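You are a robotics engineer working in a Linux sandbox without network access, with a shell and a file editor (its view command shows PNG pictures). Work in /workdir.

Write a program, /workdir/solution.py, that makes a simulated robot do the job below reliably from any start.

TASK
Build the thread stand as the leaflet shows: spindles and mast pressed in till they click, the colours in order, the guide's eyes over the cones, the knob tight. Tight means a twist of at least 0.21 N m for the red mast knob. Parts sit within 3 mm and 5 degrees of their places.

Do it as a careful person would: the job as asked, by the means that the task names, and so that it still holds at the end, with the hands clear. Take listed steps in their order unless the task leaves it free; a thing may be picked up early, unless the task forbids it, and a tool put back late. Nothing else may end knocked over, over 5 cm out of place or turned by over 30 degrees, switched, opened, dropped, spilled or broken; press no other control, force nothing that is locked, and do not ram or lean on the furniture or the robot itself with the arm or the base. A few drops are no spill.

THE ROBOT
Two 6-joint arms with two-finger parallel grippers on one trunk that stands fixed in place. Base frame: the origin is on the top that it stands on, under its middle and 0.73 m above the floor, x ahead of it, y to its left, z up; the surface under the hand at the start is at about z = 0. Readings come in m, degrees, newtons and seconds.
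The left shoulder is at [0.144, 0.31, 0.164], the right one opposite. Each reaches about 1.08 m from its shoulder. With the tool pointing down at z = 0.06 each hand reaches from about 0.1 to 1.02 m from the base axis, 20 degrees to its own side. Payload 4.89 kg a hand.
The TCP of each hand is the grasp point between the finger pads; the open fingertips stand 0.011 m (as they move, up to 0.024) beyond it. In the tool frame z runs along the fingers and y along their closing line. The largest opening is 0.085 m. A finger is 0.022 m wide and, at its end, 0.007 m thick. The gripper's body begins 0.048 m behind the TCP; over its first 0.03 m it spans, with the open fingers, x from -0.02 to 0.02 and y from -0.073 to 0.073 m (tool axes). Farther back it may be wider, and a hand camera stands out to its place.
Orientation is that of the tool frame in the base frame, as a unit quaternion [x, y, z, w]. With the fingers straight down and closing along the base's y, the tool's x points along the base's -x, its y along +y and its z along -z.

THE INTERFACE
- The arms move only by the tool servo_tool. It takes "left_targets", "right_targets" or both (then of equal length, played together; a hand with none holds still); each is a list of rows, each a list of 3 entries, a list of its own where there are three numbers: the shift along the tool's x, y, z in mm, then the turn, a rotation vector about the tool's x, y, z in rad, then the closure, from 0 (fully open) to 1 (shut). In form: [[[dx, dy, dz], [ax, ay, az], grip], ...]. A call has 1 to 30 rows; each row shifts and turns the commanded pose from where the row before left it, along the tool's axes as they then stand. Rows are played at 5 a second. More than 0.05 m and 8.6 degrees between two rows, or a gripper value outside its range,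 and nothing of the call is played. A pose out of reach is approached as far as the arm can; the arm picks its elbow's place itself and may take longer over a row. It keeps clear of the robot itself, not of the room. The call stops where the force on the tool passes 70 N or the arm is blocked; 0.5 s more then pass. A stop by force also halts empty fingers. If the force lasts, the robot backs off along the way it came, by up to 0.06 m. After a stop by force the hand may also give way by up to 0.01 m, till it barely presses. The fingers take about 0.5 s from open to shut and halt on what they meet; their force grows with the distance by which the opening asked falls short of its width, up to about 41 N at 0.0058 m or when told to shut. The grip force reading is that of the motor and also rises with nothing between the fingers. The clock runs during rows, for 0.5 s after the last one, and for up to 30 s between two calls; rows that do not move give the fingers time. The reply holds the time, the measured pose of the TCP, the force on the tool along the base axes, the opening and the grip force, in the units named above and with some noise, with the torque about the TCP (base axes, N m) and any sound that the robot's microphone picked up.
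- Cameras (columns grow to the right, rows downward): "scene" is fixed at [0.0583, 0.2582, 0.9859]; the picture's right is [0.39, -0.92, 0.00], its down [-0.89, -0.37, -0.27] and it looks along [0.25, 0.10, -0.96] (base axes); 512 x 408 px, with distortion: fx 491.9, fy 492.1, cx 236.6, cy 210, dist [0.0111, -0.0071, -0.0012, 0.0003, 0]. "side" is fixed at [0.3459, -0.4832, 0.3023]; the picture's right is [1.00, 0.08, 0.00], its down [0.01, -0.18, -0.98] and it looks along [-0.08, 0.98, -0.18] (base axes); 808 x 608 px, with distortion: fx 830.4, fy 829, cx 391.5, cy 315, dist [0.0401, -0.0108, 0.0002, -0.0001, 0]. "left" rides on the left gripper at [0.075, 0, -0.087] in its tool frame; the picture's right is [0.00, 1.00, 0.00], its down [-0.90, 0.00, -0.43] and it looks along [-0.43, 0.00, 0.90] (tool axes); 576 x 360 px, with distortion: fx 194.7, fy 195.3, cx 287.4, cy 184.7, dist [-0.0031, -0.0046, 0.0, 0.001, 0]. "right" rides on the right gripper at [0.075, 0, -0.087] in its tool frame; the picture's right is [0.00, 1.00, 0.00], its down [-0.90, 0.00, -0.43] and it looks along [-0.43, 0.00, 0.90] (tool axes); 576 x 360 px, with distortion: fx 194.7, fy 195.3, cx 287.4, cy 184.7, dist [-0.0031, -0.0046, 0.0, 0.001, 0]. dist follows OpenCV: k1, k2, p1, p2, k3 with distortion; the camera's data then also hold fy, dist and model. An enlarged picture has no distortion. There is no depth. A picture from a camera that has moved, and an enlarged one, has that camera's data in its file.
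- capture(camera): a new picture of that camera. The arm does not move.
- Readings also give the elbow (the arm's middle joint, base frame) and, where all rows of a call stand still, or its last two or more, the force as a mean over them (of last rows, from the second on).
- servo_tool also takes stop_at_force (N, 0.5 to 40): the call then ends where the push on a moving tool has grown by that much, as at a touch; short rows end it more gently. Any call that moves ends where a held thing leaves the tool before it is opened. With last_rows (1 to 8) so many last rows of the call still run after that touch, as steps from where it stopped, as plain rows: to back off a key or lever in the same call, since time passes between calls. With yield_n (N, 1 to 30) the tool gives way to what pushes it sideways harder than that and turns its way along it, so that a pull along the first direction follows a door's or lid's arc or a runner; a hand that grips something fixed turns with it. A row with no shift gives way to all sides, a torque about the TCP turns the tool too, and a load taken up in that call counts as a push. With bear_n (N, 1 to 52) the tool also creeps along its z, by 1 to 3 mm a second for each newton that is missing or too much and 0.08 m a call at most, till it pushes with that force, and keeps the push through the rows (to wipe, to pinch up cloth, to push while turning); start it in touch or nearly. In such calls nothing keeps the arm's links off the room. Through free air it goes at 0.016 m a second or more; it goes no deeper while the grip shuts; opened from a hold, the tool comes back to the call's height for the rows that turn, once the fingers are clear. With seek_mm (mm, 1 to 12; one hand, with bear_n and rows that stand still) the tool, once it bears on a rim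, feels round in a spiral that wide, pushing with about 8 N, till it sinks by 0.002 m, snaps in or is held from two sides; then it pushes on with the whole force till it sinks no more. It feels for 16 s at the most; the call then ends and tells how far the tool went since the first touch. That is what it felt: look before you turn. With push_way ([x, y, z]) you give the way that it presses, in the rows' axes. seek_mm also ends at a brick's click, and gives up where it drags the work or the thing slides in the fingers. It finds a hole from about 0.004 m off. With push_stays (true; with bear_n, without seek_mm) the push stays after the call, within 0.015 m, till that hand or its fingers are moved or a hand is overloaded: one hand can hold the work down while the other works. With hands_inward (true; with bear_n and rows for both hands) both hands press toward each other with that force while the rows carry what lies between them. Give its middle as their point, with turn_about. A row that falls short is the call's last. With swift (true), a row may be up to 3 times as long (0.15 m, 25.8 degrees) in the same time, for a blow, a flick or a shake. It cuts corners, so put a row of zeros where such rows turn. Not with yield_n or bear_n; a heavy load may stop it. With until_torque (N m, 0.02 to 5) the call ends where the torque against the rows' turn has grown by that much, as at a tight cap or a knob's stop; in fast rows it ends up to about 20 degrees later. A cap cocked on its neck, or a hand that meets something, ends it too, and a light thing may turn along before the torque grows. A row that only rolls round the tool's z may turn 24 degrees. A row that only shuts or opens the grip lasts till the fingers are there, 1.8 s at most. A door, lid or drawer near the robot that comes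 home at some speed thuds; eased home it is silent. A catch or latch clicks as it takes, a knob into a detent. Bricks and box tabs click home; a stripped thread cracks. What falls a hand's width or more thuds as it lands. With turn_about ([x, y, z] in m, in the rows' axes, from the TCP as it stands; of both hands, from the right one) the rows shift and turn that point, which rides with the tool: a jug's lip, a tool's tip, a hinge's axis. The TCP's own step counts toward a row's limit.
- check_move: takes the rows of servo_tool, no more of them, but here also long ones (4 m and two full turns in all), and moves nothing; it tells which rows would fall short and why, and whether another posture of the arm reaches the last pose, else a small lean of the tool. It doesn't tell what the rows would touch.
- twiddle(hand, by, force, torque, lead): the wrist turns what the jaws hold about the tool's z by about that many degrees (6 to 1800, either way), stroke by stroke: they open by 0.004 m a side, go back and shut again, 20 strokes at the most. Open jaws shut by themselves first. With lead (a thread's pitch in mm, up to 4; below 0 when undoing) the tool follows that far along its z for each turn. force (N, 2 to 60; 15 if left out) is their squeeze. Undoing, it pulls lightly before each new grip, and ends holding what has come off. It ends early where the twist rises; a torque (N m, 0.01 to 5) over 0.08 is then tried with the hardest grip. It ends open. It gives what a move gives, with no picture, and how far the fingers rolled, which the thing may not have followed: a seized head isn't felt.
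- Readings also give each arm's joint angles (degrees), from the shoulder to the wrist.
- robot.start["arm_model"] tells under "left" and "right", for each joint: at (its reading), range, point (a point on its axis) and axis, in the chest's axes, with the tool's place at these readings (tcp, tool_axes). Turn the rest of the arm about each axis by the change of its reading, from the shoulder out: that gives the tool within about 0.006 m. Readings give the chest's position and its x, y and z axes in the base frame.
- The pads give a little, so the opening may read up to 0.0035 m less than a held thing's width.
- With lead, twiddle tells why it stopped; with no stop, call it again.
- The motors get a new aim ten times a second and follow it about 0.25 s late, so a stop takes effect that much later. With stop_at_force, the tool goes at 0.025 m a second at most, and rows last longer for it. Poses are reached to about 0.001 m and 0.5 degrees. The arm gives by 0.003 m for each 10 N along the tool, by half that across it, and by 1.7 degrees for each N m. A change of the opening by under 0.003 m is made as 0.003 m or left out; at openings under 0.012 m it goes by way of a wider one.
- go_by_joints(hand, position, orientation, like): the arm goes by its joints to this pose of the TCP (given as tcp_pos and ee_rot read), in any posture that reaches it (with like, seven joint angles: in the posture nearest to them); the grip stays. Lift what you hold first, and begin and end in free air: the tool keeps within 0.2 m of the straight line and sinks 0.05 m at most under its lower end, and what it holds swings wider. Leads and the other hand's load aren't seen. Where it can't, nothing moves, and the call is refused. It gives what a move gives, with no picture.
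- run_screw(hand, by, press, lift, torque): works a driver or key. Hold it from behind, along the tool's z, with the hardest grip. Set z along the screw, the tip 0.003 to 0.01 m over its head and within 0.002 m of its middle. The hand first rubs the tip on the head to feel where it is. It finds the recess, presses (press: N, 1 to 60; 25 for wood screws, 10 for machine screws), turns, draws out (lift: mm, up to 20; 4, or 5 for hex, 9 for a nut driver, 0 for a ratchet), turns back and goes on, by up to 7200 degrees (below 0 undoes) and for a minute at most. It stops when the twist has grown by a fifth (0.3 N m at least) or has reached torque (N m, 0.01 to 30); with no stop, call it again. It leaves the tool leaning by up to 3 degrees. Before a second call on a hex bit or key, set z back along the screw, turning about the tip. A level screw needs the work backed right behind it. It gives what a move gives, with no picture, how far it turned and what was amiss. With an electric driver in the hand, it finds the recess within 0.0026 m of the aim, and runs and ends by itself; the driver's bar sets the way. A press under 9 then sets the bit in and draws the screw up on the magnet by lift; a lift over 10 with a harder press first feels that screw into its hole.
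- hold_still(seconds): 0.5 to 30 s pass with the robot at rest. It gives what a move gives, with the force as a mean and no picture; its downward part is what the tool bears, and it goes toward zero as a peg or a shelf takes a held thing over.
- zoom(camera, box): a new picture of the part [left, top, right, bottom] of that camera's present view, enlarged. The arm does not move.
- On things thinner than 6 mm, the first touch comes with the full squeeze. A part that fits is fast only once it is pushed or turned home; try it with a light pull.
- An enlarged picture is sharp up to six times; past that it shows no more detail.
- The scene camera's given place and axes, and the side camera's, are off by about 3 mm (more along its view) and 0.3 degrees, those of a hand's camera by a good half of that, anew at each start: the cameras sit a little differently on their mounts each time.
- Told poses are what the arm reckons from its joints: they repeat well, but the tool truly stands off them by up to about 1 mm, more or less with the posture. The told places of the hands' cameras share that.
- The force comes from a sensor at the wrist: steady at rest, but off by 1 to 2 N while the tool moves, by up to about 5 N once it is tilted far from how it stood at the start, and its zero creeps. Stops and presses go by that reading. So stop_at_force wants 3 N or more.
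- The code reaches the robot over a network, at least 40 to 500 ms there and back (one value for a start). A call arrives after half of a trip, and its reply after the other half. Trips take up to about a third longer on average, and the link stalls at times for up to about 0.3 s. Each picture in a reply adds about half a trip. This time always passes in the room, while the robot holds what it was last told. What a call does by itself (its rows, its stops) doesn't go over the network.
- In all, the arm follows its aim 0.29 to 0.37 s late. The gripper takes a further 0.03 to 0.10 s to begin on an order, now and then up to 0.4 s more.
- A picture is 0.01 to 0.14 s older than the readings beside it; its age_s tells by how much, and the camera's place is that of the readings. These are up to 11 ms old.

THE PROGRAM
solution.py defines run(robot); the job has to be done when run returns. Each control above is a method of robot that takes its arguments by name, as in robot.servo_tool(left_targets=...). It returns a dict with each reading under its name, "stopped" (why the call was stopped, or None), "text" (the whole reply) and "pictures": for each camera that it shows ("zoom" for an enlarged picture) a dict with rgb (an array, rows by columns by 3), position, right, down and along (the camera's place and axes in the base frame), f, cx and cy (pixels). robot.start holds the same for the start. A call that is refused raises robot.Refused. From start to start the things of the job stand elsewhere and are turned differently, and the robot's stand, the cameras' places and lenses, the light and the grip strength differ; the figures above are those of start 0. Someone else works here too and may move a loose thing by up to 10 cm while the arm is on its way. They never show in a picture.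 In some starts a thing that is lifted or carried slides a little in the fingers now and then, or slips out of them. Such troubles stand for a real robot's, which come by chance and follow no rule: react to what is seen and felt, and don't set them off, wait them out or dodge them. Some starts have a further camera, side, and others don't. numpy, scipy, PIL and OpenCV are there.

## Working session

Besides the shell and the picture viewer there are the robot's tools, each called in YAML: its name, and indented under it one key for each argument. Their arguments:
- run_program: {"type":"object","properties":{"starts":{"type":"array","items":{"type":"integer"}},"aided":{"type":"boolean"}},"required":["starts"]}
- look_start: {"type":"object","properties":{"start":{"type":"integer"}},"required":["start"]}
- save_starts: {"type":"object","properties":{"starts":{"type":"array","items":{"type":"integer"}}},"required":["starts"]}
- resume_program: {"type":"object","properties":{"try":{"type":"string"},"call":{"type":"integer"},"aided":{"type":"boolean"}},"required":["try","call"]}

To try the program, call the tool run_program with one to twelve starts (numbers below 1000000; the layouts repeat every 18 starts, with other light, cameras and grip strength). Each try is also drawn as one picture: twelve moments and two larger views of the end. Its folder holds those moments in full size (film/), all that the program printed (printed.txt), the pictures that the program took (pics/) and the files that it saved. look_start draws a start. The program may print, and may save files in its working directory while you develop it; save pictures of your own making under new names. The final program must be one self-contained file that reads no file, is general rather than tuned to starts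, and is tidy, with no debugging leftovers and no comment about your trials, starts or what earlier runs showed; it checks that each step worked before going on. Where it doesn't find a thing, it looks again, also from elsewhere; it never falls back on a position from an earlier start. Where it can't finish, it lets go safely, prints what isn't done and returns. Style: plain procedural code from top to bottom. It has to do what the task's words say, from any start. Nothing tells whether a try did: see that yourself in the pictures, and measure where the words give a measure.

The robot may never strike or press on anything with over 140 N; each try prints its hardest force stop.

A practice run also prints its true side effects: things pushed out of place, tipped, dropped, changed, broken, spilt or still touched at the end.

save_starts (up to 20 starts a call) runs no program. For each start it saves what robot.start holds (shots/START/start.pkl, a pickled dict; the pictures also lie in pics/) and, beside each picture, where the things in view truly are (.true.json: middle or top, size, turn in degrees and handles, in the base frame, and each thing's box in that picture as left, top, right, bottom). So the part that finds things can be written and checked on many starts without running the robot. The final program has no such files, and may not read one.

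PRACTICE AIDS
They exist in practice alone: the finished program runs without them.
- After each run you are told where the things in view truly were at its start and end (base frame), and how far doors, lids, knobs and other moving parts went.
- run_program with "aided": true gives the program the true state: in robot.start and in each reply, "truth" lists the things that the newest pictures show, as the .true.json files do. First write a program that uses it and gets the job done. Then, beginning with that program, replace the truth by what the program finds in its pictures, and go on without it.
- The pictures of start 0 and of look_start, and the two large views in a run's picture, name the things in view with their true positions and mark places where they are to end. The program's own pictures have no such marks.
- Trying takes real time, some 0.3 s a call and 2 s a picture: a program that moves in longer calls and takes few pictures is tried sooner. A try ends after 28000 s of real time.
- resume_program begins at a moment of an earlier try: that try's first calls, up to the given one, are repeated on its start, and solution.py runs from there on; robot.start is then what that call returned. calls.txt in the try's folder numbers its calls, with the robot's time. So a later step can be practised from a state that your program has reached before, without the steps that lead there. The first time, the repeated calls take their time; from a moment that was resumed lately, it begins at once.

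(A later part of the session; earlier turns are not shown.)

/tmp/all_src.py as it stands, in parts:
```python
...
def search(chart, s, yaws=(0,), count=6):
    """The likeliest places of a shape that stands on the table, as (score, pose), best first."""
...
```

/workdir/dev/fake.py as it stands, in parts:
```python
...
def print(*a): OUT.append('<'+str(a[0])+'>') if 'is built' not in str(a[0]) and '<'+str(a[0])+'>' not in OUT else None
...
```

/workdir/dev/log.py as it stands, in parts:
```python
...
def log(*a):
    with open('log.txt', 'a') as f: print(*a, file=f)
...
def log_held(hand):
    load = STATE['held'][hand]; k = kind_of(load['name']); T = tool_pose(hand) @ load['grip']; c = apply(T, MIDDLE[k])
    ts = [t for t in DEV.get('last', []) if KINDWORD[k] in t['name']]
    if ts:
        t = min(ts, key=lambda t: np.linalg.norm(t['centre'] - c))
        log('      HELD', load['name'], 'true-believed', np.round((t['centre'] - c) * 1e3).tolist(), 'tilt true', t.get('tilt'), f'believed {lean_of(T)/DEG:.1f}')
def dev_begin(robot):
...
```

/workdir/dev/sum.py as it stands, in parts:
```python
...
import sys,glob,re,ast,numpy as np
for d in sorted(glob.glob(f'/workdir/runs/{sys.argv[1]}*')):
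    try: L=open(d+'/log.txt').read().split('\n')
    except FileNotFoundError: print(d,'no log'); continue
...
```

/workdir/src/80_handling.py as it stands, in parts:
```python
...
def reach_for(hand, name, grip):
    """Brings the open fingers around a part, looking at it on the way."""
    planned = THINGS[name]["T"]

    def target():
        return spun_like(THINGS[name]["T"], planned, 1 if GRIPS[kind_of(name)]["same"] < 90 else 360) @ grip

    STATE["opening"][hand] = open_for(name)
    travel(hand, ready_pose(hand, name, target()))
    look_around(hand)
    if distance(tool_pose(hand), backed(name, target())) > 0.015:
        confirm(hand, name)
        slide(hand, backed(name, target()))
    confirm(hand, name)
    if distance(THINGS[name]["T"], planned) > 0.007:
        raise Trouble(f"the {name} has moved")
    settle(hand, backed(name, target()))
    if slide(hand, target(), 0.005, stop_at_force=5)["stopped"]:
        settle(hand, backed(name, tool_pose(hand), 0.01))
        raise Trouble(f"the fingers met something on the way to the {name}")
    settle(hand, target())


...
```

run_program:
  starts: [1,2,3,4,5,6,7,8]
  aided: true

```text
start 1: the program ran to its end; ended at 785 s after 392 calls; force stops 0; side effects: none; picture: runs/019_start1/film.png
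truly, at the start (base frame, m): thread stand base middle [0.248, 0.2, 0.021], turned -90.0 degrees; black cone holder middle [0.112, 0.14, 0.018], turned 179.0 degrees; pink thread cone middle [0.411, -0.1, 0.054], turned -141.0 degrees; black cone holder middle [0.26, -0.054, 0.018], turned 3.0 degrees; cream thread cone middle [0.243, 0.025, 0.054], turned 112.0 degrees; black cone holder middle [0.387, 0.07, 0.018], turned -67.0 degrees; teal thread cone middle [0.134, 0.032, 0.054], turned -54.0 degrees; white thread guide middle [0.395, 0.209, 0.009], turned 112.0 degrees; steel spindle middle [0.249, 0.371, 0.055], turned -92.0 degrees; steel spindle middle [0.299, 0.369, 0.055], turned -92.0 degrees; steel spindle middle [0.349, 0.368, 0.055], turned -92.0 degrees; square mast middle [0.402, 0.366, 0.124], turned -92.0 degrees; red mast knob middle [0.343, 0.444, 0.01], turned -12.0 degrees; spindle block middle [0.324, 0.368, 0.017], turned -92.0 degrees; thread stand leaflet middle [0.579, 0.2, 0.133], turned -90.0 degrees; red drum middle [0.375, -0.2, 0.026], turned -90.0 degrees
truly, at the end (base frame, m): thread stand base middle [0.248, 0.2, 0.021], turned -90.0 degrees; black cone holder middle [0.224, 0.268, 0.052], turned -166.0 degrees; pink thread cone middle [0.225, 0.268, 0.092], turned -108.0 degrees; black cone holder middle [0.223, 0.132, 0.052], turned 15.0 degrees; cream thread cone middle [0.224, 0.2, 0.092], turned -159.0 degrees; black cone holder middle [0.224, 0.2, 0.052], turned -22.0 degrees; teal thread cone middle [0.223, 0.132, 0.092], turned -35.0 degrees; white thread guide middle [0.258, 0.199, 0.225], turned -91.0 degrees; steel spindle middle [0.223, 0.2, 0.061], turned -89.0 degrees; steel spindle middle [0.223, 0.132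, 0.061], turned -30.0 degrees; square mast middle [0.287, 0.199, 0.13], turned -91.0 degrees; red mast knob middle [0.287, 0.199, 0.244], turned -6.0 degrees; spindle block middle [0.324, 0.37, 0.017], turned -92.0 degrees; thread stand leaflet middle [0.579, 0.2, 0.133], turned -90.0 degrees
The thread stand is built.

start 2: the program ran to its end; ended at 717 s after 408 calls; force stops 0; side effects: none; picture: runs/019_start2/film.png
truly, at the start (base frame, m): thread stand base middle [0.301, 0.244, 0.021], turned -89.0 degrees; black cone holder middle [0.307, 0.03, 0.018], turned -79.0 degrees; pink thread cone middle [0.47, -0.005, 0.054], turned 168.0 degrees; black cone holder middle [0.163, 0.301, 0.018], turned -111.0 degrees; cream thread cone middle [0.122, 0.09, 0.054], turned -78.0 degrees; black cone holder middle [0.461, 0.101, 0.018], turned -78.0 degrees; teal thread cone middle [0.301, -0.061, 0.054], turned 0.0 degrees; white thread guide middle [0.441, 0.247, 0.009], turned -82.0 degrees; steel spindle middle [0.198, 0.425, 0.055], turned -98.0 degrees; steel spindle middle [0.248, 0.417, 0.055], turned -98.0 degrees; steel spindle middle [0.297, 0.41, 0.055], turned -98.0 degrees; square mast middle [0.349, 0.402, 0.124], turned -98.0 degrees; red mast knob middle [0.474, 0.505, 0.01], turned 108.0 degrees; thread stand leaflet middle [0.618, 0.259, 0.133], turned -91.0 degrees; red drum middle [0.425, -0.15, 0.026], turned -90.0 degrees; spindle block middle [0.272, 0.414, 0.017], turned -98.0 degrees
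truly, at the end (base frame, m): thread stand base middle [0.301, 0.244, 0.021], turned -89.0 degrees; black cone holder middle [0.277, 0.244, 0.052], turned -63.0 degrees; pink thread cone middle [0.276, 0.312, 0.092], turned -162.0 degrees; black cone holder middle [0.276, 0.312, 0.052], turned -95.0 degrees; cream thread cone middle [0.277, 0.244, 0.092], turned -77.0 degrees; black cone holder middle [0.278, 0.176, 0.052], turned -62.0 degrees; teal thread cone middle [0.278, 0.176, 0.092], turned 16.0 degrees; white thread guide middle [0.311, 0.244, 0.225], turned -89.0 degrees; steel spindle middle [0.276, 0.312, 0.061], turned -104.0 degrees; steel spindle middle [0.277, 0.244, 0.061], turned -104.0 degrees; steel spindle middle [0.278, 0.176, 0.061], turned -104.0 degrees; square mast middle [0.341, 0.245, 0.13], turned -89.0 degrees; red mast knob middle [0.341, 0.245, 0.244], turned -85.0 degrees; thread stand leaflet middle [0.618, 0.259, 0.133], turned -91.0 degrees; spindle block middle [0.272, 0.414, 0.017], turned -98.0 degrees
the guide is not between the fingers
the knob is not where it was
The thread stand is built.

start 3: the program ran to its end; ended at 701 s after 411 calls; force stops 0; side effects: none; picture: runs/019_start3/film.png
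truly, at the start (base frame, m): thread stand base middle [0.273, 0.35, 0.021], turned 76.0 degrees; black cone holder middle [0.164, 0.177, 0.018], turned 70.0 degrees; pink thread cone middle [0.442, 0.207, 0.054], turned -60.0 degrees; black cone holder middle [0.353, 0.183, 0.018], turned -99.0 degrees; cream thread cone middle [0.261, 0.151, 0.054], turned -134.0 degrees; black cone holder middle [0.468, 0.088, 0.018], turned -178.0 degrees; teal thread cone middle [0.052, 0.152, 0.054], turned 117.0 degrees; white thread guide middle [0.451, 0.391, 0.009], turned -95.0 degrees; steel spindle middle [0.255, 0.558, 0.055], turned -94.0 degrees; steel spindle middle [0.305, 0.555, 0.055], turned -94.0 degrees; steel spindle middle [0.354, 0.551, 0.055], turned -94.0 degrees; square mast middle [0.407, 0.547, 0.124], turned -94.0 degrees; red mast knob middle [0.407, 0.625, 0.01], turned 83.0 degrees; spindle block middle [0.33, 0.553, 0.017], turned -94.0 degrees; red drum middle [0.425, -0.05, 0.026], turned -90.0 degrees; blue tape roll middle [0.29, -0.05, 0.024], turned -90.0 degrees
truly, at the end (base frame, m): thread stand base middle [0.271, 0.352, 0.021], turned 75.0 degrees; black cone holder middle [0.295, 0.346, 0.052], turned 115.0 degrees; pink thread cone middle [0.277, 0.281, 0.092], turned -55.0 degrees; black cone holder middle [0.313, 0.411, 0.052], turned -54.0 degrees; cream thread cone middle [0.295, 0.346, 0.092], turned -95.0 degrees; black cone holder middle [0.277, 0.28, 0.052], turned -164.0 degrees; teal thread cone middle [0.313, 0.412, 0.092], turned -152.0 degrees; white thread guide middle [0.262, 0.355, 0.225], turned 74.0 degrees; steel spindle middle [0.295, 0.346, 0.061], turned -150.0 degrees; steel spindle middle [0.313,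 0.411, 0.061], turned -120.0 degrees; steel spindle middle [0.277, 0.28, 0.061], turned 180.0 degrees; square mast middle [0.233, 0.363, 0.13], turned -106.0 degrees; red mast knob middle [0.233, 0.363, 0.244], turned -130.0 degrees; spindle block middle [0.33, 0.553, 0.017], turned -94.0 degrees
the cream cone is not between the fingers
the cream cone is not between the fingers
The thread stand is built.

start 4: the program ran to its end; ended at 525 s after 399 calls; force stops 0; side effects: none; picture: runs/019_start4/film.png
truly, at the start (base frame, m): thread stand base middle [0.305, 0.254, 0.021], turned -90.0 degrees; black cone holder middle [0.174, 0.047, 0.018], turned 161.0 degrees; pink thread cone middle [0.446, 0.091, 0.054], turned -19.0 degrees; black cone holder middle [0.415, -0.014, 0.018], turned 74.0 degrees; cream thread cone middle [0.354, 0.096, 0.054], turned -21.0 degrees; black cone holder middle [0.192, 0.207, 0.018], turned -10.0 degrees; teal thread cone middle [0.087, 0.131, 0.054], turned -149.0 degrees; white thread guide middle [0.44, 0.231, 0.009], turned -90.0 degrees; steel spindle middle [0.294, 0.436, 0.055], turned -85.0 degrees; steel spindle middle [0.344, 0.441, 0.055], turned -85.0 degrees; steel spindle middle [0.394, 0.445, 0.055], turned -85.0 degrees; square mast middle [0.446, 0.45, 0.124], turned -85.0 degrees; red mast knob middle [0.203, 0.294, 0.01], turned -3.0 degrees; thread stand leaflet middle [0.61, 0.229, 0.133], turned -92.0 degrees; spindle block middle [0.369, 0.443, 0.017], turned -85.0 degrees; red drum middle [0.425, -0.15, 0.026], turned -90.0 degrees
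truly, at the end (base frame, m): thread stand base middle [0.305, 0.254, 0.021], turned -91.0 degrees; black cone holder middle [0.28, 0.255, 0.052], turned -168.0 degrees; pink thread cone middle [0.282, 0.322, 0.092], turned 14.0 degrees; black cone holder middle [0.28, 0.186, 0.052], turned 88.0 degrees; cream thread cone middle [0.281, 0.254, 0.092], turned -7.0 degrees; black cone holder middle [0.282, 0.322, 0.052], turned 106.0 degrees; teal thread cone middle [0.28, 0.186, 0.092], turned -114.0 degrees; white thread guide middle [0.315, 0.254, 0.224], turned -91.0 degrees; steel spindle middle [0.282, 0.322, 0.061], turned -121.0 degrees; steel spindle middle [0.281, 0.254, 0.061], turned -119.0 degrees; steel spindle middle [0.28, 0.186, 0.061], turned -136.0 degrees; square mast middle [0.345, 0.254, 0.13], turned -91.0 degrees; red mast knob middle [0.203, 0.294, 0.01], turned -3.0 degrees; spindle block middle [0.369, 0.443, 0.017], turned -85.0 degrees; blue tape roll middle [0.29, -0.15, 0.024], turned -90.0 degrees; thread stand leaflet middle [0.61, 0.229, 0.133], turned -92.0 degrees
the holder 1 is not where it was
the right arm was stopped
the right arm was stopped
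the right arm was stopped
the right arm was stopped
the right arm was stopped
the right arm was stopped
the right arm was stopped
Not done: knob

start 5: the program ran to its end; ended at 681 s after 384 calls; force stops 0; side effects: none; picture: runs/019_start5/film.png
truly, at the start (base frame, m): thread stand base middle [0.267, 0.289, 0.021], turned 172.0 degrees; black cone holder middle [0.359, 0.035, 0.018], turned -85.0 degrees; pink thread cone middle [0.471, 0.025, 0.054], turned 143.0 degrees; black cone holder middle [0.095, 0.163, 0.018], turned -135.0 degrees; cream thread cone middle [0.289, 0.134, 0.054], turned 66.0 degrees; black cone holder middle [0.451, 0.12, 0.018], turned -142.0 degrees; teal thread cone middle [0.161, 0.018, 0.054], turned 138.0 degrees; white thread guide middle [0.453, 0.26, 0.009], turned -79.0 degrees; steel spindle middle [0.248, 0.49, 0.055], turned -117.0 degrees; steel spindle middle [0.292, 0.468, 0.055], turned -117.0 degrees; steel spindle middle [0.337, 0.446, 0.055], turned -117.0 degrees; square mast middle [0.385, 0.422, 0.124], turned -117.0 degrees; red mast knob middle [0.486, 0.489, 0.01], turned 174.0 degrees; spindle block middle [0.315, 0.457, 0.017], turned -117.0 degrees; red drum middle [0.425, -0.15, 0.026], turned -90.0 degrees; blue tape roll middle [0.29, -0.15, 0.024], turned -90.0 degrees
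truly, at the end (base frame, m): thread stand base middle [0.266, 0.286, 0.021], turned 174.0 degrees; black cone holder middle [0.336, 0.302, 0.052], turned -47.0 degrees; pink thread cone middle [0.337, 0.302, 0.092], turned -178.0 degrees; black cone holder middle [0.201, 0.317, 0.052], turned -127.0 degrees; cream thread cone middle [0.269, 0.31, 0.092], turned 105.0 degrees; black cone holder middle [0.269, 0.31, 0.052], turned -90.0 degrees; teal thread cone middle [0.202, 0.317, 0.092], turned -160.0 degrees; white thread guide middle [0.265, 0.276, 0.225], turned 173.0 degrees; steel spindle middle [0.201, 0.318, 0.061], turned -156.0 degrees; steel spindle middle [0.269, 0.31, 0.061], turned -157.0 degrees; steel spindle middle [0.336, 0.302, 0.061], turned -141.0 degrees; square mast middle [0.261, 0.246, 0.13], turned 173.0 degrees; red mast knob middle [0.261, 0.246, 0.244], turned 92.0 degrees; spindle block middle [0.315, 0.457, 0.017], turned -117.0 degrees
the holder 2 is not where it was
The thread stand is built.

start 6: the program ran to its end; ended at 825 s after 400 calls; force stops 0; side effects: none; picture: runs/019_start6/film.png
truly, at the start (base frame, m): thread stand base middle [0.234, 0.253, 0.021], turned 167.0 degrees; black cone holder middle [0.22, 0.1, 0.018], turned 112.0 degrees; pink thread cone middle [0.457, -0.042, 0.054], turned -121.0 degrees; black cone holder middle [0.312, 0.044, 0.018], turned -101.0 degrees; cream thread cone middle [0.262, -0.032, 0.054], turned 91.0 degrees; black cone holder middle [0.422, 0.099, 0.018], turned 91.0 degrees; teal thread cone middle [0.131, 0.001, 0.054], turned 161.0 degrees; white thread guide middle [0.44, 0.25, 0.009], turned -88.0 degrees; steel spindle middle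 [0.268, 0.396, 0.055], turned -78.0 degrees; steel spindle middle [0.317, 0.407, 0.055], turned -78.0 degrees; steel spindle middle [0.366, 0.417, 0.055], turned -78.0 degrees; square mast middle [0.417, 0.429, 0.124], turned -78.0 degrees; red mast knob middle [0.402, 0.523, 0.01], turned 57.0 degrees; thread stand leaflet middle [0.614, 0.225, 0.133], turned -93.0 degrees; spindle block middle [0.341, 0.412, 0.017], turned -78.0 degrees; red drum middle [0.425, -0.15, 0.026], turned -90.0 degrees
truly, at the end (base frame, m): thread stand base middle [0.232, 0.245, 0.021], turned 164.0 degrees; black cone holder middle [0.174, 0.287, 0.052], turned -172.0 degrees; pink thread cone middle [0.305, 0.249, 0.092], turned -92.0 degrees; black cone holder middle [0.239, 0.269, 0.052], turned 169.0 degrees; cream thread cone middle [0.239, 0.269, 0.092], turned 119.0 degrees; black cone holder middle [0.304, 0.25, 0.052], turned 105.0 degrees; teal thread cone middle [0.175, 0.288, 0.092], turned 163.0 degrees; white thread guide middle [0.23, 0.236, 0.225], turned 164.0 degrees; steel spindle middle [0.174, 0.287, 0.061], turned 179.0 degrees; steel spindle middle [0.239, 0.269, 0.061], turned -106.0 degrees; steel spindle middle [0.305, 0.25, 0.061], turned -100.0 degrees; square mast middle [0.222, 0.207, 0.13], turned -106.0 degrees; red mast knob middle [0.222, 0.207, 0.244], turned 47.0 degrees; spindle block middle [0.341, 0.412, 0.017], turned -78.0 degrees
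the base is not where it was
The thread stand is built.

start 7: the program ran to its end; ended at 729 s after 400 calls; force stops 0; side effects: none; picture: runs/019_start7/film.png
truly, at the start (base frame, m): thread stand base middle [0.234, 0.232, 0.021], turned 9.0 degrees; black cone holder middle [0.253, 0.074, 0.018], turned -124.0 degrees; pink thread cone middle [0.494, -0.035, 0.054], turned -159.0 degrees; black cone holder middle [0.356, 0.02, 0.018], turned 173.0 degrees; cream thread cone middle [0.28, -0.038, 0.054], turned 89.0 degrees; black cone holder middle [0.454, 0.124, 0.018], turned -109.0 degrees; teal thread cone middle [0.068, 0.082, 0.054], turned 76.0 degrees; white thread guide middle [0.435, 0.282, 0.009], turned -96.0 degrees; steel spindle middle [0.235, 0.48, 0.055], turned -95.0 degrees; steel spindle middle [0.285, 0.475, 0.055], turned -95.0 degrees; steel spindle middle [0.335, 0.471, 0.055], turned -95.0 degrees; square mast middle [0.387, 0.466, 0.124], turned -95.0 degrees; red mast knob middle [0.29, 0.382, 0.01], turned -148.0 degrees; spindle block middle [0.31, 0.473, 0.017], turned -95.0 degrees; red drum middle [0.425, -0.15, 0.026], turned -90.0 degrees; blue tape roll middle [0.29, -0.15, 0.024], turned -90.0 degrees
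truly, at the end (base frame, m): thread stand base middle [0.233, 0.235, 0.021], turned 9.0 degrees; black cone holder middle [0.17, 0.201, 0.052], turned 141.0 degrees; pink thread cone middle [0.17, 0.202, 0.092], turned -120.0 degrees; black cone holder middle [0.304, 0.221, 0.052], turned -163.0 degrees; cream thread cone middle [0.238, 0.211, 0.092], turned 111.0 degrees; black cone holder middle [0.237, 0.211, 0.052], turned -115.0 degrees; teal thread cone middle [0.304, 0.221, 0.092], turned 55.0 degrees; white thread guide middle [0.231, 0.245, 0.225], turned 8.0 degrees; steel spindle middle [0.17, 0.201, 0.061], turned -156.0 degrees; steel spindle middle [0.237, 0.211, 0.061], turned -171.0 degrees; steel spindle middle [0.304, 0.221, 0.061], turned -156.0 degrees; square mast middle [0.227, 0.274, 0.13], turned 8.0 degrees; red mast knob middle [0.227, 0.274, 0.244], turned -160.0 degrees
the base is not where it was
The thread stand is built.

start 8: the program ran to its end; ended at 1294 s after 728 calls; force stops 0; side effects: none; picture: runs/019_start8/film.png
truly, at the start (base frame, m): thread stand base middle [0.326, 0.336, 0.021], turned -91.0 degrees; black cone holder middle [0.052, 0.225, 0.018], turned 137.0 degrees; pink thread cone middle [0.37, 0.128, 0.054], turned -14.0 degrees; black cone holder middle [0.462, 0.079, 0.018], turned 147.0 degrees; cream thread cone middle [0.259, 0.149, 0.054], turned 7.0 degrees; black cone holder middle [0.208, 0.359, 0.018], turned 96.0 degrees; teal thread cone middle [0.607, 0.086, 0.054], turned -176.0 degrees; white thread guide middle [0.458, 0.446, 0.009], turned 85.0 degrees; steel spindle middle [0.158, 0.575, 0.055], turned -94.0 degrees; steel spindle middle [0.208, 0.571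, 0.055], turned -94.0 degrees; steel spindle middle [0.258, 0.568, 0.055], turned -94.0 degrees; square mast middle [0.311, 0.564, 0.124], turned -94.0 degrees; red mast knob middle [0.447, 0.596, 0.01], turned -6.0 degrees; red drum middle [0.425, -0.05, 0.026], turned -90.0 degrees; blue tape roll middle [0.29, -0.05, 0.024], turned -90.0 degrees; white spacer middle [0.455, -0.165, 0.004], turned -90.0 degrees
truly, at the end (base frame, m): thread stand base middle [0.334, 0.337, 0.021], turned -95.0 degrees; black cone holder middle [0.31, 0.338, 0.052], turned -152.0 degrees; pink thread cone middle [0.316, 0.407, 0.092], turned -106.0 degrees; black cone holder middle [0.304, 0.271, 0.052], turned 173.0 degrees; cream thread cone middle [0.31, 0.339, 0.092], turned 1.0 degrees; black cone holder middle [0.315, 0.407, 0.052], turned 91.0 degrees; teal thread cone middle [0.304, 0.272, 0.092], turned -154.0 degrees; white thread guide middle [0.343, 0.336, 0.225], turned -95.0 degrees; steel spindle middle [0.315, 0.406, 0.061], turned -170.0 degrees; steel spindle middle [0.309, 0.338, 0.061], turned -170.0 degrees; steel spindle middle [0.304, 0.271, 0.061], turned -170.0 degrees; square mast middle [0.373, 0.333, 0.13], turned 176.0 degrees; red mast knob middle [0.373, 0.333, 0.244], turned -75.0 degrees; thread stand leaflet middle [0.63, 0.361, 0.133], turned -90.0 degrees; spindle block middle [0.233, 0.57, 0.017], turned -94.0 degrees
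the knob is not down on the guide
the knob is nowhere to be seen
the knob is nowhere to be seen
the knob is nowhere to be seen
the knob is not where it was
the knob is nowhere to be seen
the knob is nowhere to be seen
Not done: knob
```

```bash
cd /workdir; cp solution.py /tmp/sol_019.py; python dev/sum.py 019
```

```text
start1 t785 |sp3 L15 held[-2,-3,0]t0/0.2 held[0,-2,-1]t0/0.4 low15 seek#47 *10|sp2 L15 held[-2,-1,0]t1/0.1 held[-2,-1,-1]t1/0.2 *|sp1 L15 g#86:spin.34/.67 held[-2,-2,0]t0/0.3 held[-2,-1,1]t0/0.4 *|ho3 L30 l#106:pink.56/.63 held[-2,-1,-1]t0/0.4 held[-1,-1,-2]t0/0.3 held[-1,-1,-2]t4/3.0|ho1 L30 held[-3,-1,-2]t0/0.3 held[-1,-2,-2]t1/0.4 held[-1,-2,-1]t1/0.3 low70 seek#152|ho2 L30 held[-1,-2,-1]t0/0.2 held[0,-2,-1]t0/0.1 held[0,-2,-2]t0/0.3 low70 seek#178|te L15 held[-2,-1,-2]t0/0.1 held[-1,-2,-1]t0/0.3 held[-1,-2,-1]t0/0.3|cr L15 held[-2,-1,-2]t0/0.1 held[0,-2,-2]t0/0.2|pi L0 held[0,-2,-2]t0/0.3 held[0,-1,-2]t0/0.2 held[0,-1,-2]t0/0.2|ma L0 held[1,-2,-1]t0/0.1 held[1,-1,-2]t1/0.5 held[0,-1,-2]t0/0.2 *35|gu R0 held[1,-1,-2]t0/0.4 held[0,0,-2]t0/0.1 tip0.93[-0.2,0.2] held[0,0,-2]t0/0.4 low16 seek#330|kn R15 held[0,-1,-2]t0/0.1 held[0,0,-1]t4/0.1 R0 held[1,-1,-2]t1/1.1 tip0.81[0.2,-0.8] tq-0.31 => The thread stand is built.
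start2 t717 |sp3 R15 *|sp2 R0 *|sp1 R15 *|ho1 R0 low70 seek#127|ho3 R0|ho2 R15|te R0 g#190:teal.38/.90 SLID [0, 0, -18, 0, 0, 0]|cr R0|pi R0|ma R15 low25 seek#274 *25|gu R0 LEFT#301 !!#301[the guide is not between the fingers] l#303:guid.00/.00|gu R0 tip0.97[0.1,-0.0]|kn L30 held[0,1,-2]t0/0.9 held[1,0,-2]t1/0.2 R0 l#369:knob.07/.00 !!#368[the knob is not where it was] l#371:knob.00/.00|kn R0 tip0.91[0.3,0.3] low4 tq-0.31 => The thread stand is built.
start3 t701 |sp3 L15 *|sp2 L0 *|sp1 L0 *|ho2 L0|ho1 L0|ho3 L0|pi L0|te L15|cr L0 heard: thud#238 LEFT#238 !!#238[the cream cone is not between the fingers] l#240:crea.40/.00|cr L0 LEFT#254 !!#254[the cream cone is not between the fingers] l#256:crea.42/.46|cr L0|ma L0 *25|gu L0 tip0.99[-0.5,-0.8]|kn L15 SLID [0, -2, 1, -3, 0, 0] held[0,2,-2]t1/2.2 R0 tip0.90[-0.1,0.6] low3 tq-0.33 => The thread stand is built.
start4 t525 |sp3 L15 *|sp2 L0 *|sp1 L0 *|ho2 L0|ho1 L0 l#132:hold.06/.00 !!#131[the holder 1 is not where it was] l#134:hold.00/.00|ho1 L0|ho3 L30|te L15|cr L0|pi L0|ma L15 *25|gu L15 tip0.97[-0.6,0.9]|kn R0 !!#339[the right arm was stopped]|kn R0 !!#349[the right arm was stopped]|kn R0 !!#359[the right arm was stopped]|kn R0 !!#369[the right arm was stopped]|kn R0 !!#378[the right arm was stopped]|kn R0 !!#387[the right arm was stopped]|kn R0 !!#397[the right arm was stopped] => Not done: knob
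start5 t681 |sp3 L15 *|sp2 L0 *|sp1 L15 *|ho2 L0 l#108:hold.01/.00 !!#107[the holder 2 is not where it was] l#110:hold.00/.00|ho1 L0|ho2 L0|ho3 L15|pi L0|cr L0|te L15|ma L15 held[2,0,0]t0/0.5 *|gu L0 tip0.95[-0.6,0.7]|kn L15 R0 tip0.89[0.5,0.8] low6 seek#374 tq-0.28 => The thread stand is built.
start6 t825 |sp3 L15 low16 seek#46 *|sp2 L0 *|sp1 L15 *|ho1 L0|ho3 L30|ho2 L30 low71 seek#178|pi L0|cr L0|te R0|ma R30 *25|gu R0 tip0.96[0.1,0.2] low16 seek#333 l#337:base.42/.75 !!#336[the base is not where it was]|gu|kn R30 held[0,0,-2]t0/0.3 R0 tip0.94[0.1,-0.3] tq-0.23 tq-0.33 => The thread stand is built.
start7 t729 |sp3 L15 *|sp2 L0 *|sp1 L15 *|ho1 L30|ho3 L0|ho2 L30|te R0 held[0,2,0]t0/1.1|cr R0|pi R0|ma R30 !!#278[the base is not where it was]|ma *25|gu R0 tip0.89[-0.3,-0.5] low16 seek#339|kn R15 R0 tip0.93[0.2,0.5] low5 seek#389 tq-0.32 => The thread stand is built.
start8 t1294 |sp3 L15 *|sp2 L0 *|sp1 L15 *|ho1 L0|ho2 L30|ho3 R0|te R0|cr R0|pi R15|ma L0 *25|gu L0 tip1.00[-0.2,-0.5]|kn L0 tip0.79[-0.6,0.5] low5 seek#342 tq-0.34 l#351:knob.49/.00 !!#350[the knob is not down on the guide] l#353:knob.40/.00 l#357:knob.23/.00 l#361:knob.35/.00 l#365:knob.27/.00 l#369:knob.00/.00 l#373:knob.00/.00 l#377:knob.00/.00 l#382:knob.00/.00 l#384:knob.37/.00 l#388:knob.00/.00 l#392:knob.00/.00 l#396:knob.00/.00 l#400:knob.00/.00 l#404:knob.00/.00 l#408:knob.00/.00 l#412:knob.00/.00 !!#410[the knob is nowhere to be seen] l#415:knob.00/.00 l#419:knob.24/.00 l#423:knob.38/.00 l#428:knob.00/.00 l#432:knob.00/.00 l#436:knob.00/.00 l#440:knob.00/.00 l#444:knob.00/.00 l#446:knob.39/.00 l#450:knob.00/.00 l#454:knob.00/.00 l#458:knob.00/.00 l#462:knob.00/.00 l#466:knob.00/.00 l#470:knob.00/.00 l#474:knob.00/.00 !!#472[the knob is nowhere to be seen] l#477:knob.00/.00 l#481:knob.22/.0 => Not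 done: knob
```

```bash
cd /workdir && cat > dev/lg.py <<'EOF'
"""python dev/lg.py run first last : log lines between two call numbers"""
import sys,glob,re
n=0
for l in open(glob.glob(f'/workdir/runs/{sys.argv[1]}')[0]+'/log.txt'):
    m=re.search(r'#(\d+) ',l)
    if m: n=int(m[1])
    if int(sys.argv[2])<=n<=int(sys.argv[3]) and not l.startswith(('  around','  slid')[(len(sys.argv)>4 and sys.argv[4]=='a'):]):
        l=re.sub(r'\s+',' ',l).replace(', ',',').replace('np.float64','').replace("'",'').replace('stopped in row','row').replace('stop_at_force','saf').replace('true-believed','')
        print(l[:190])
EOF
python dev/lg.py 019_start2 297 305; echo; python dev/lg.py 019_start3 232 241;  python dev/lg.py 019_start3 251 257; echo; python dev/lg.py 019_start2 186 192
```

```text
 #297 t421 r n1 [470.3,251.3,64.0] F [0.4,-0.4,0.4] w43.3 
 #298 t424 r n8 {saf: 5} [470.2,251.7,26.8] F [0.5,-0.5,0.3] w43.3 
 #299 t424 r n1 [470.1,251.6,26.7] F [0.8,-0.7,-0.2] w43.3 
 #300 t426 r n1 [470.1,251.6,26.9] F [0.6,-1.2,0.0] w24.8 
 #301 t428 r n5 [469.9,251.3,66.5] F [0.3,-0.9,-0.9] w0.0 [row 5 (right hand): the held thing left the tool] 
!! trouble the guide is not between the fingers 
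 locate #303 guide a0.00 s0.00 (341.0,244.2,214.6) y-89.2 l0.1 d[0.0,0.0,0.0,0.0,0.0,0.0] 
 places guide [((0.24),(472.3,251.2,-0.0) y-81.2 l0.0)] 
 locate #305 guide a0.94 s0.93 (472.5,251.5,-0.7) y-81.3 l0.0 d[0.2,0.3,-0.7,0.0,-0.0,-0.0] 
== step guide 
 way guide right tilt 0 [True,True,True,True] 

 #232 t314 l n1 [261.0,150.8,152.2] F [-0.5,0.3,-0.4] w61.1 [head pan,tilt: [44.4,60.2]] 
 #233 t318 l n13 {saf: 5} [261.1,150.7,88.2] F [-0.4,-0.1,0.1] w61.1 [head pan,tilt: [44.4,60.2]] 
 #234 t319 l n1 [260.9,150.9,88.5] F [-0.4,0.3,0.0] w42.4 [head pan,tilt: [44.4,60.2]] 
 TRUE cream thread cone [0.261,0.151,0.094] -134.0 0 
 #235 t321 l n5 [260.7,151.0,128.2] F [-0.7,0.4,-1.0] w42.4 [head pan,tilt: [44.4,60.2]] 
 grip #236 cream cone a0.97 s0.94 (260.8,151.3,40.4) y-0.0 l0.1 d[-0.0,0.0,0.5,0.0,0.1,0.0] 
 HELD cream cone  [0.0,-0.0,-0.0] tilt true 0 believed 0.1 
 TRUE cream thread cone [0.287,0.187,0.054] -125.0 0 
 #238 t324 l n14 [297.4,257.8,272.2] F [-0.5,0.7,0.2] w0.0 [head pan,tilt: [44.4,60.2],heard: thud,row 9 (left hand): the held thing left the tool] 
!! trouble the cream cone is not between the fingers 
 locate #240 cream cone a0.40 s1.00 (297.2,343.4,38.5) y75.8 l0.6 d[1.1,-1.4,0.1,-0.3,0.4,-0.0] 
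 places cream cone [((0.26),(287.2,187.9,-0.0) y1.7 l0.0),((0.11),(393.6,-199.8,0.0) y-0.0 l0.0),((0.1),(494.6,-347.2,0.0) y-0.0 l0.0),((0.09),(266.8,-423.4,-0.0) y0.0 l0.0)] 
 #251 t336 l n5 [286.7,187.4,128.1] F [-0.5,0.1,-1.3] w43.3 [head pan,tilt: [44.4,60.2]] 
 grip #252 cream cone a0.96 s0.98 (286.6,187.5,40.3) y1.7 l0.1 d[0.0,0.3,0.2,0.1,0.0,-0.0] 
 HELD cream cone  [0.0,-0.0,-0.0] tilt true 0 believed 0.1 
 TRUE cream thread cone [0.296,0.182,0.054] -126.0 0 
 #254 t338 l n12 [286.4,187.6,228.9] F [-0.4,-0.4,0.5] w0.0 [head pan,tilt: [44.4,60.2],row 5 (left hand): the held thing left the tool] 
!! trouble the cream cone is not between the fingers 
 locate #256 cream cone a0.42 s0.46 (296.0,342.2,38.5) y75.8 l1.6 d[-0.1,-2.6,0.0,-1.2,0.9,-0.0] 
 places cream cone [((0.35),(295.8,182.5,-0.0) y-0.8 l0.0),((0.09),(266.7,-423.1,-0.0) y0.0 l0.0),((0.06),(247.2,-379.7,0.0) y-0.0 l0.0),((0.06),(324.0,223.3,0.0) y0.0 l0.0)] 

 #186 t269 r n1 [301.3,-60.4,151.8] F [-0.2,-0.6,1.3] w61.2 
 #187 t272 r n13 {saf: 5} [300.8,-60.5,87.8] F [0.3,-0.4,1.1] w61.2 
 #188 t274 r n1 [300.6,-60.5,88.0] F [0.0,-0.7,0.5] w43.5 
 TRUE teal thread cone [0.3,-0.061,0.077] 0.0 0 
 #189 t276 r n5 [300.2,-60.8,128.4] F [0.0,-0.8,-0.8] w41.2 
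 grip #190 teal cone a0.38 s0.90 (298.0,-62.0,39.2) y-0.0 l1.4 d[-2.3,-1.2,-0.9,-0.0,1.5,-0.0] 
 accept [0,0,-18,0,0,0] 
 HELD teal cone  [-0.0,-0.0,1.0] tilt true 0 believed 0.1 
 TRUE teal thread cone [0.278,0.176,0.194] 16.0 0 
 #192 t280 r n13 [277.8,175.9,245.6] F [1.0,-0.8,-1.2] w41.2 
```

```bash
cd /workdir && python dev/lg.py 019_start4 333 349; echo; python dev/lg.py 019_start7 273 282 a; echo; python dev/lg.py 019_start6 323 337
```

```text
 locate #334 knob a0.89 s1.00 (202.8,293.7,0.3) y19.7 l0.0 d[-0.5,-0.0,0.3,0.0,-0.0,10.8] 
 #335 t452 r n5 [203.6,294.4,65.8] F [0.1,0.1,0.4] w47.9 
 locate #336 knob a0.92 s1.00 (202.3,293.8,0.4) y19.1 l0.0 d[-0.5,0.1,0.1,-0.0,-0.0,-0.6] 
 #337 t453 r n1 [202.2,294.3,66.3] F [0.4,-0.1,0.2] w47.9 
 TRUE white thread guide [0.314,0.254,0.224] -90.0 5 
 #338 t456 r n8 {saf: 5} [203.8,298.9,39.1] F [0.2,0.0,-0.3] w47.9 [the right forearm leant on something,up to 61 N,hardest press of base,trunk or arm so far: 61 N] 
 #339 t457 r n1 [204.3,298.4,39.6] F [0.4,0.9,0.6] w47.9 [the right forearm leant on something,up to 79 N,hardest press of base,trunk or arm so far: 78 N,stops so far: 1,row 1 (right hand): 
!! trouble the right arm was stopped 
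== step knob 
 #340 t458 l n4 [168.7,14.2,639.9] F [0.2,0.5,0.4] w42.8 [the right forearm leant on something,up to 34 N,hardest press of base,trunk or arm so far: 78 N,stops so far: 1] 
 way knob right tilt 0 [True,True,True,True] 
 #342 t460 r n6 [202.4,293.6,154.3] F [0.2,0.2,-0.4] w47.9 [the right forearm leant on something,up to 10 N,hardest press of base,trunk or arm so far: 78 N,stops so far: 1] 
 locate #344 knob a0.91 s1.00 (202.5,293.9,0.7) y19.3 l0.0 d[0.2,0.1,0.2,-0.0,-0.0,0.2] 
 #345 t463 r n5 [202.0,293.0,65.4] F [0.1,0.6,-0.1] w47.9 [hardest press of base,trunk or arm so far: 78 N,stops so far: 1] 
 locate #346 knob a0.92 s1.00 (202.0,294.0,0.7) y21.9 l0.0 d[-0.5,0.1,0.0,-0.0,-0.0,2.6] 
 #347 t464 r n1 [201.9,294.3,66.3] F [0.3,-0.1,-0.2] w47.9 [hardest press of base,trunk or arm so far: 78 N,stops so far: 1] 
 #348 t466 r n8 {saf: 5} [203.7,298.3,39.2] F [0.2,0.4,0.2] w47.9 [the right forearm leant on something,up to 59 N,hardest press of base,trunk or arm so far: 78 N,stops so far: 1] 
 #349 t467 r n1 [203.3,299.0,40.2] F [0.2,0.2,0.0] w47.9 [the right forearm leant on something,up to 78 N,hardest press of base,trunk or arm so far: 78 N,stops so far: 2,row 1 (right hand): 
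!! trouble the right arm was stopped 
== step knob 

 #274 t397 r n14 [229.6,262.9,275.2] F [-1.8,1.4,-2.4] w14.0 
 around base 0.95 0.18 0.3 
 around knob 0.90 1.00 0.8 
 grip #276 mast a0.89 s0.85 (229.1,271.8,77.1) y9.0 l0.3 d[0.3,0.8,-0.3,0.2,0.0,0.0] 
 HELD mast  [0.0,-0.0,-0.0] tilt true 0 believed 0.3 
 locate #277 base a0.97 s0.17 (234.3,232.1,-0.1) y9.6 l0.1 d[0.4,-0.4,-0.1,-0.0,0.1,0.7] 
 TRUE square mast [0.227,0.271,0.163] -81.0 0 
 #278 t399 r n2 [229.3,262.9,246.2] F [-1.9,1.8,-2.3] w14.0 
 locate #279 base a0.99 s0.15 (234.0,232.2,-0.2) y9.6 l0.1 d[-0.3,0.1,-0.2,-0.1,0.1,0.0] 
!! trouble the base is not where it was 
 places base [] 
 TRUE square mast [0.384,-0.098,0.304] 45.0 30 
 TRUE dispenser frame [0.313,-0.352,0.038] -90.0 0 
 #282 t406 r n23 [358.8,-122.7,380.3] F [-0.6,0.0,-0.9] w14.0 

 grip #324 guide a0.92 s0.40 (225.0,215.6,279.1) y166.4 l0.2 d[0.2,0.3,-0.1,0.1,-0.0,0.0] 
 HELD guide  [0.0,1.0,-0.0] tilt true 0 believed 0.2 
 locate #325 base a0.81 s0.94 (234.4,253.1,-0.2) y166.2 l0.1 d[0.2,0.1,-0.2,-0.0,0.1,-0.0] 
 TRUE white thread guide [0.203,0.252,0.287] 166.0 0 
 #326 t543 r n2 [195.5,222.8,306.0] F [0.6,-1.1,0.1] w24.8 
 tip #327 base a0.96 s1.00 (234.5,253.3,-0.1) y166.2 l0.1 d[0.1,0.2,0.1,-0.0,0.0,0.0] 
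 #328 t545 r n2 [225.2,215.6,306.6] F [-0.5,-0.3,-0.7] w24.8 
 TRUE white thread guide [0.232,0.245,0.259] 166.0 0 
 #329 t546 r n2 [225.1,215.4,277.2] F [-0.3,-1.0,0.2] w24.8 
 grip #330 guide a0.87 s0.43 (225.7,215.5,250.4) y165.9 l0.2 d[0.6,0.1,0.4,0.1,-0.0,0.0] 
 HELD guide  [0.0,1.0,-0.0] tilt true 0 believed 0.2 
 TRUE white thread guide [0.232,0.245,0.255] 167.0 0 
 #331 t548 r n1 [225.1,215.3,273.8] F [0.5,-0.7,0.0] w24.8 
 TRUE white thread guide [0.232,0.244,0.24] 166.0 0 
 #332 t551 r n14 {saf: 4} [224.7,214.9,258.7] F [-0.3,-1.7,-0.9] w24.8 [row 9 (right hand): FORCE] 
 lowered to 15.9 
 TRUE thread stand base [0.232,0.245,0.021] 164.0 0 
 TRUE black cone holder [0.174,0.288,0.052] -172.0 0 
 TRUE pink thread cone [0.305,0.249,0.092] -92.0 0 
 TRUE black cone holder [0.239,0.269,0.052] 169.0 0 
 TRUE cream thread cone [0.239,0.269,0.092] 119.0 0 
 TRUE black cone holder [0.304,0.25,0.052] 105.0 0 
 TRUE teal thread cone [0.175,0.288,0.092] 163.0 0 
 TRUE white thread guide [0.228,0.237,0.225] 168.0 0 
 TRUE steel spindle [0.174,0.287,0.061] 179.0 0 
 TRUE steel spindle [0.239,0.269,0.061] -106.0 0 
 TRUE steel spindle [0.305,0.25,0.061] -100.0 0 
 TRUE square mast [0.222,0.207,0.13] -106.0 0 
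 #333 t561 r n2 {bear_n: 10,seek_mm: 3} [221.1,207.4,243.4] F [11.8,-3.5,9.2] w24.8 [the right tool went since the first touch: [-0.0037,-0.0073,-0.0001]] 
 #334 t562 r n1 [221.3,207.2,243.3] F [0.5,-0.7,-0.1] w43.5 
 #335 t564 r n3 [216.6,208.4,285.8] F [0.1,-0.3,0.0] w43.5 
 #336 t565 r n1 [221.3,207.6,290.2] F [-0.5,0.1,0.5] w43.5 
 locate #337 base a0.42 s0.75 (233.6,250.5,0.9) y165.2 l0.2 d[-0.9,-2.7,0.9,-0.2,0.0,-1.0] 
!! trouble the base is not where it was 
 places base [((0.16),(232.7,244.4,-0.0) y163.8 l0.0)] 
```

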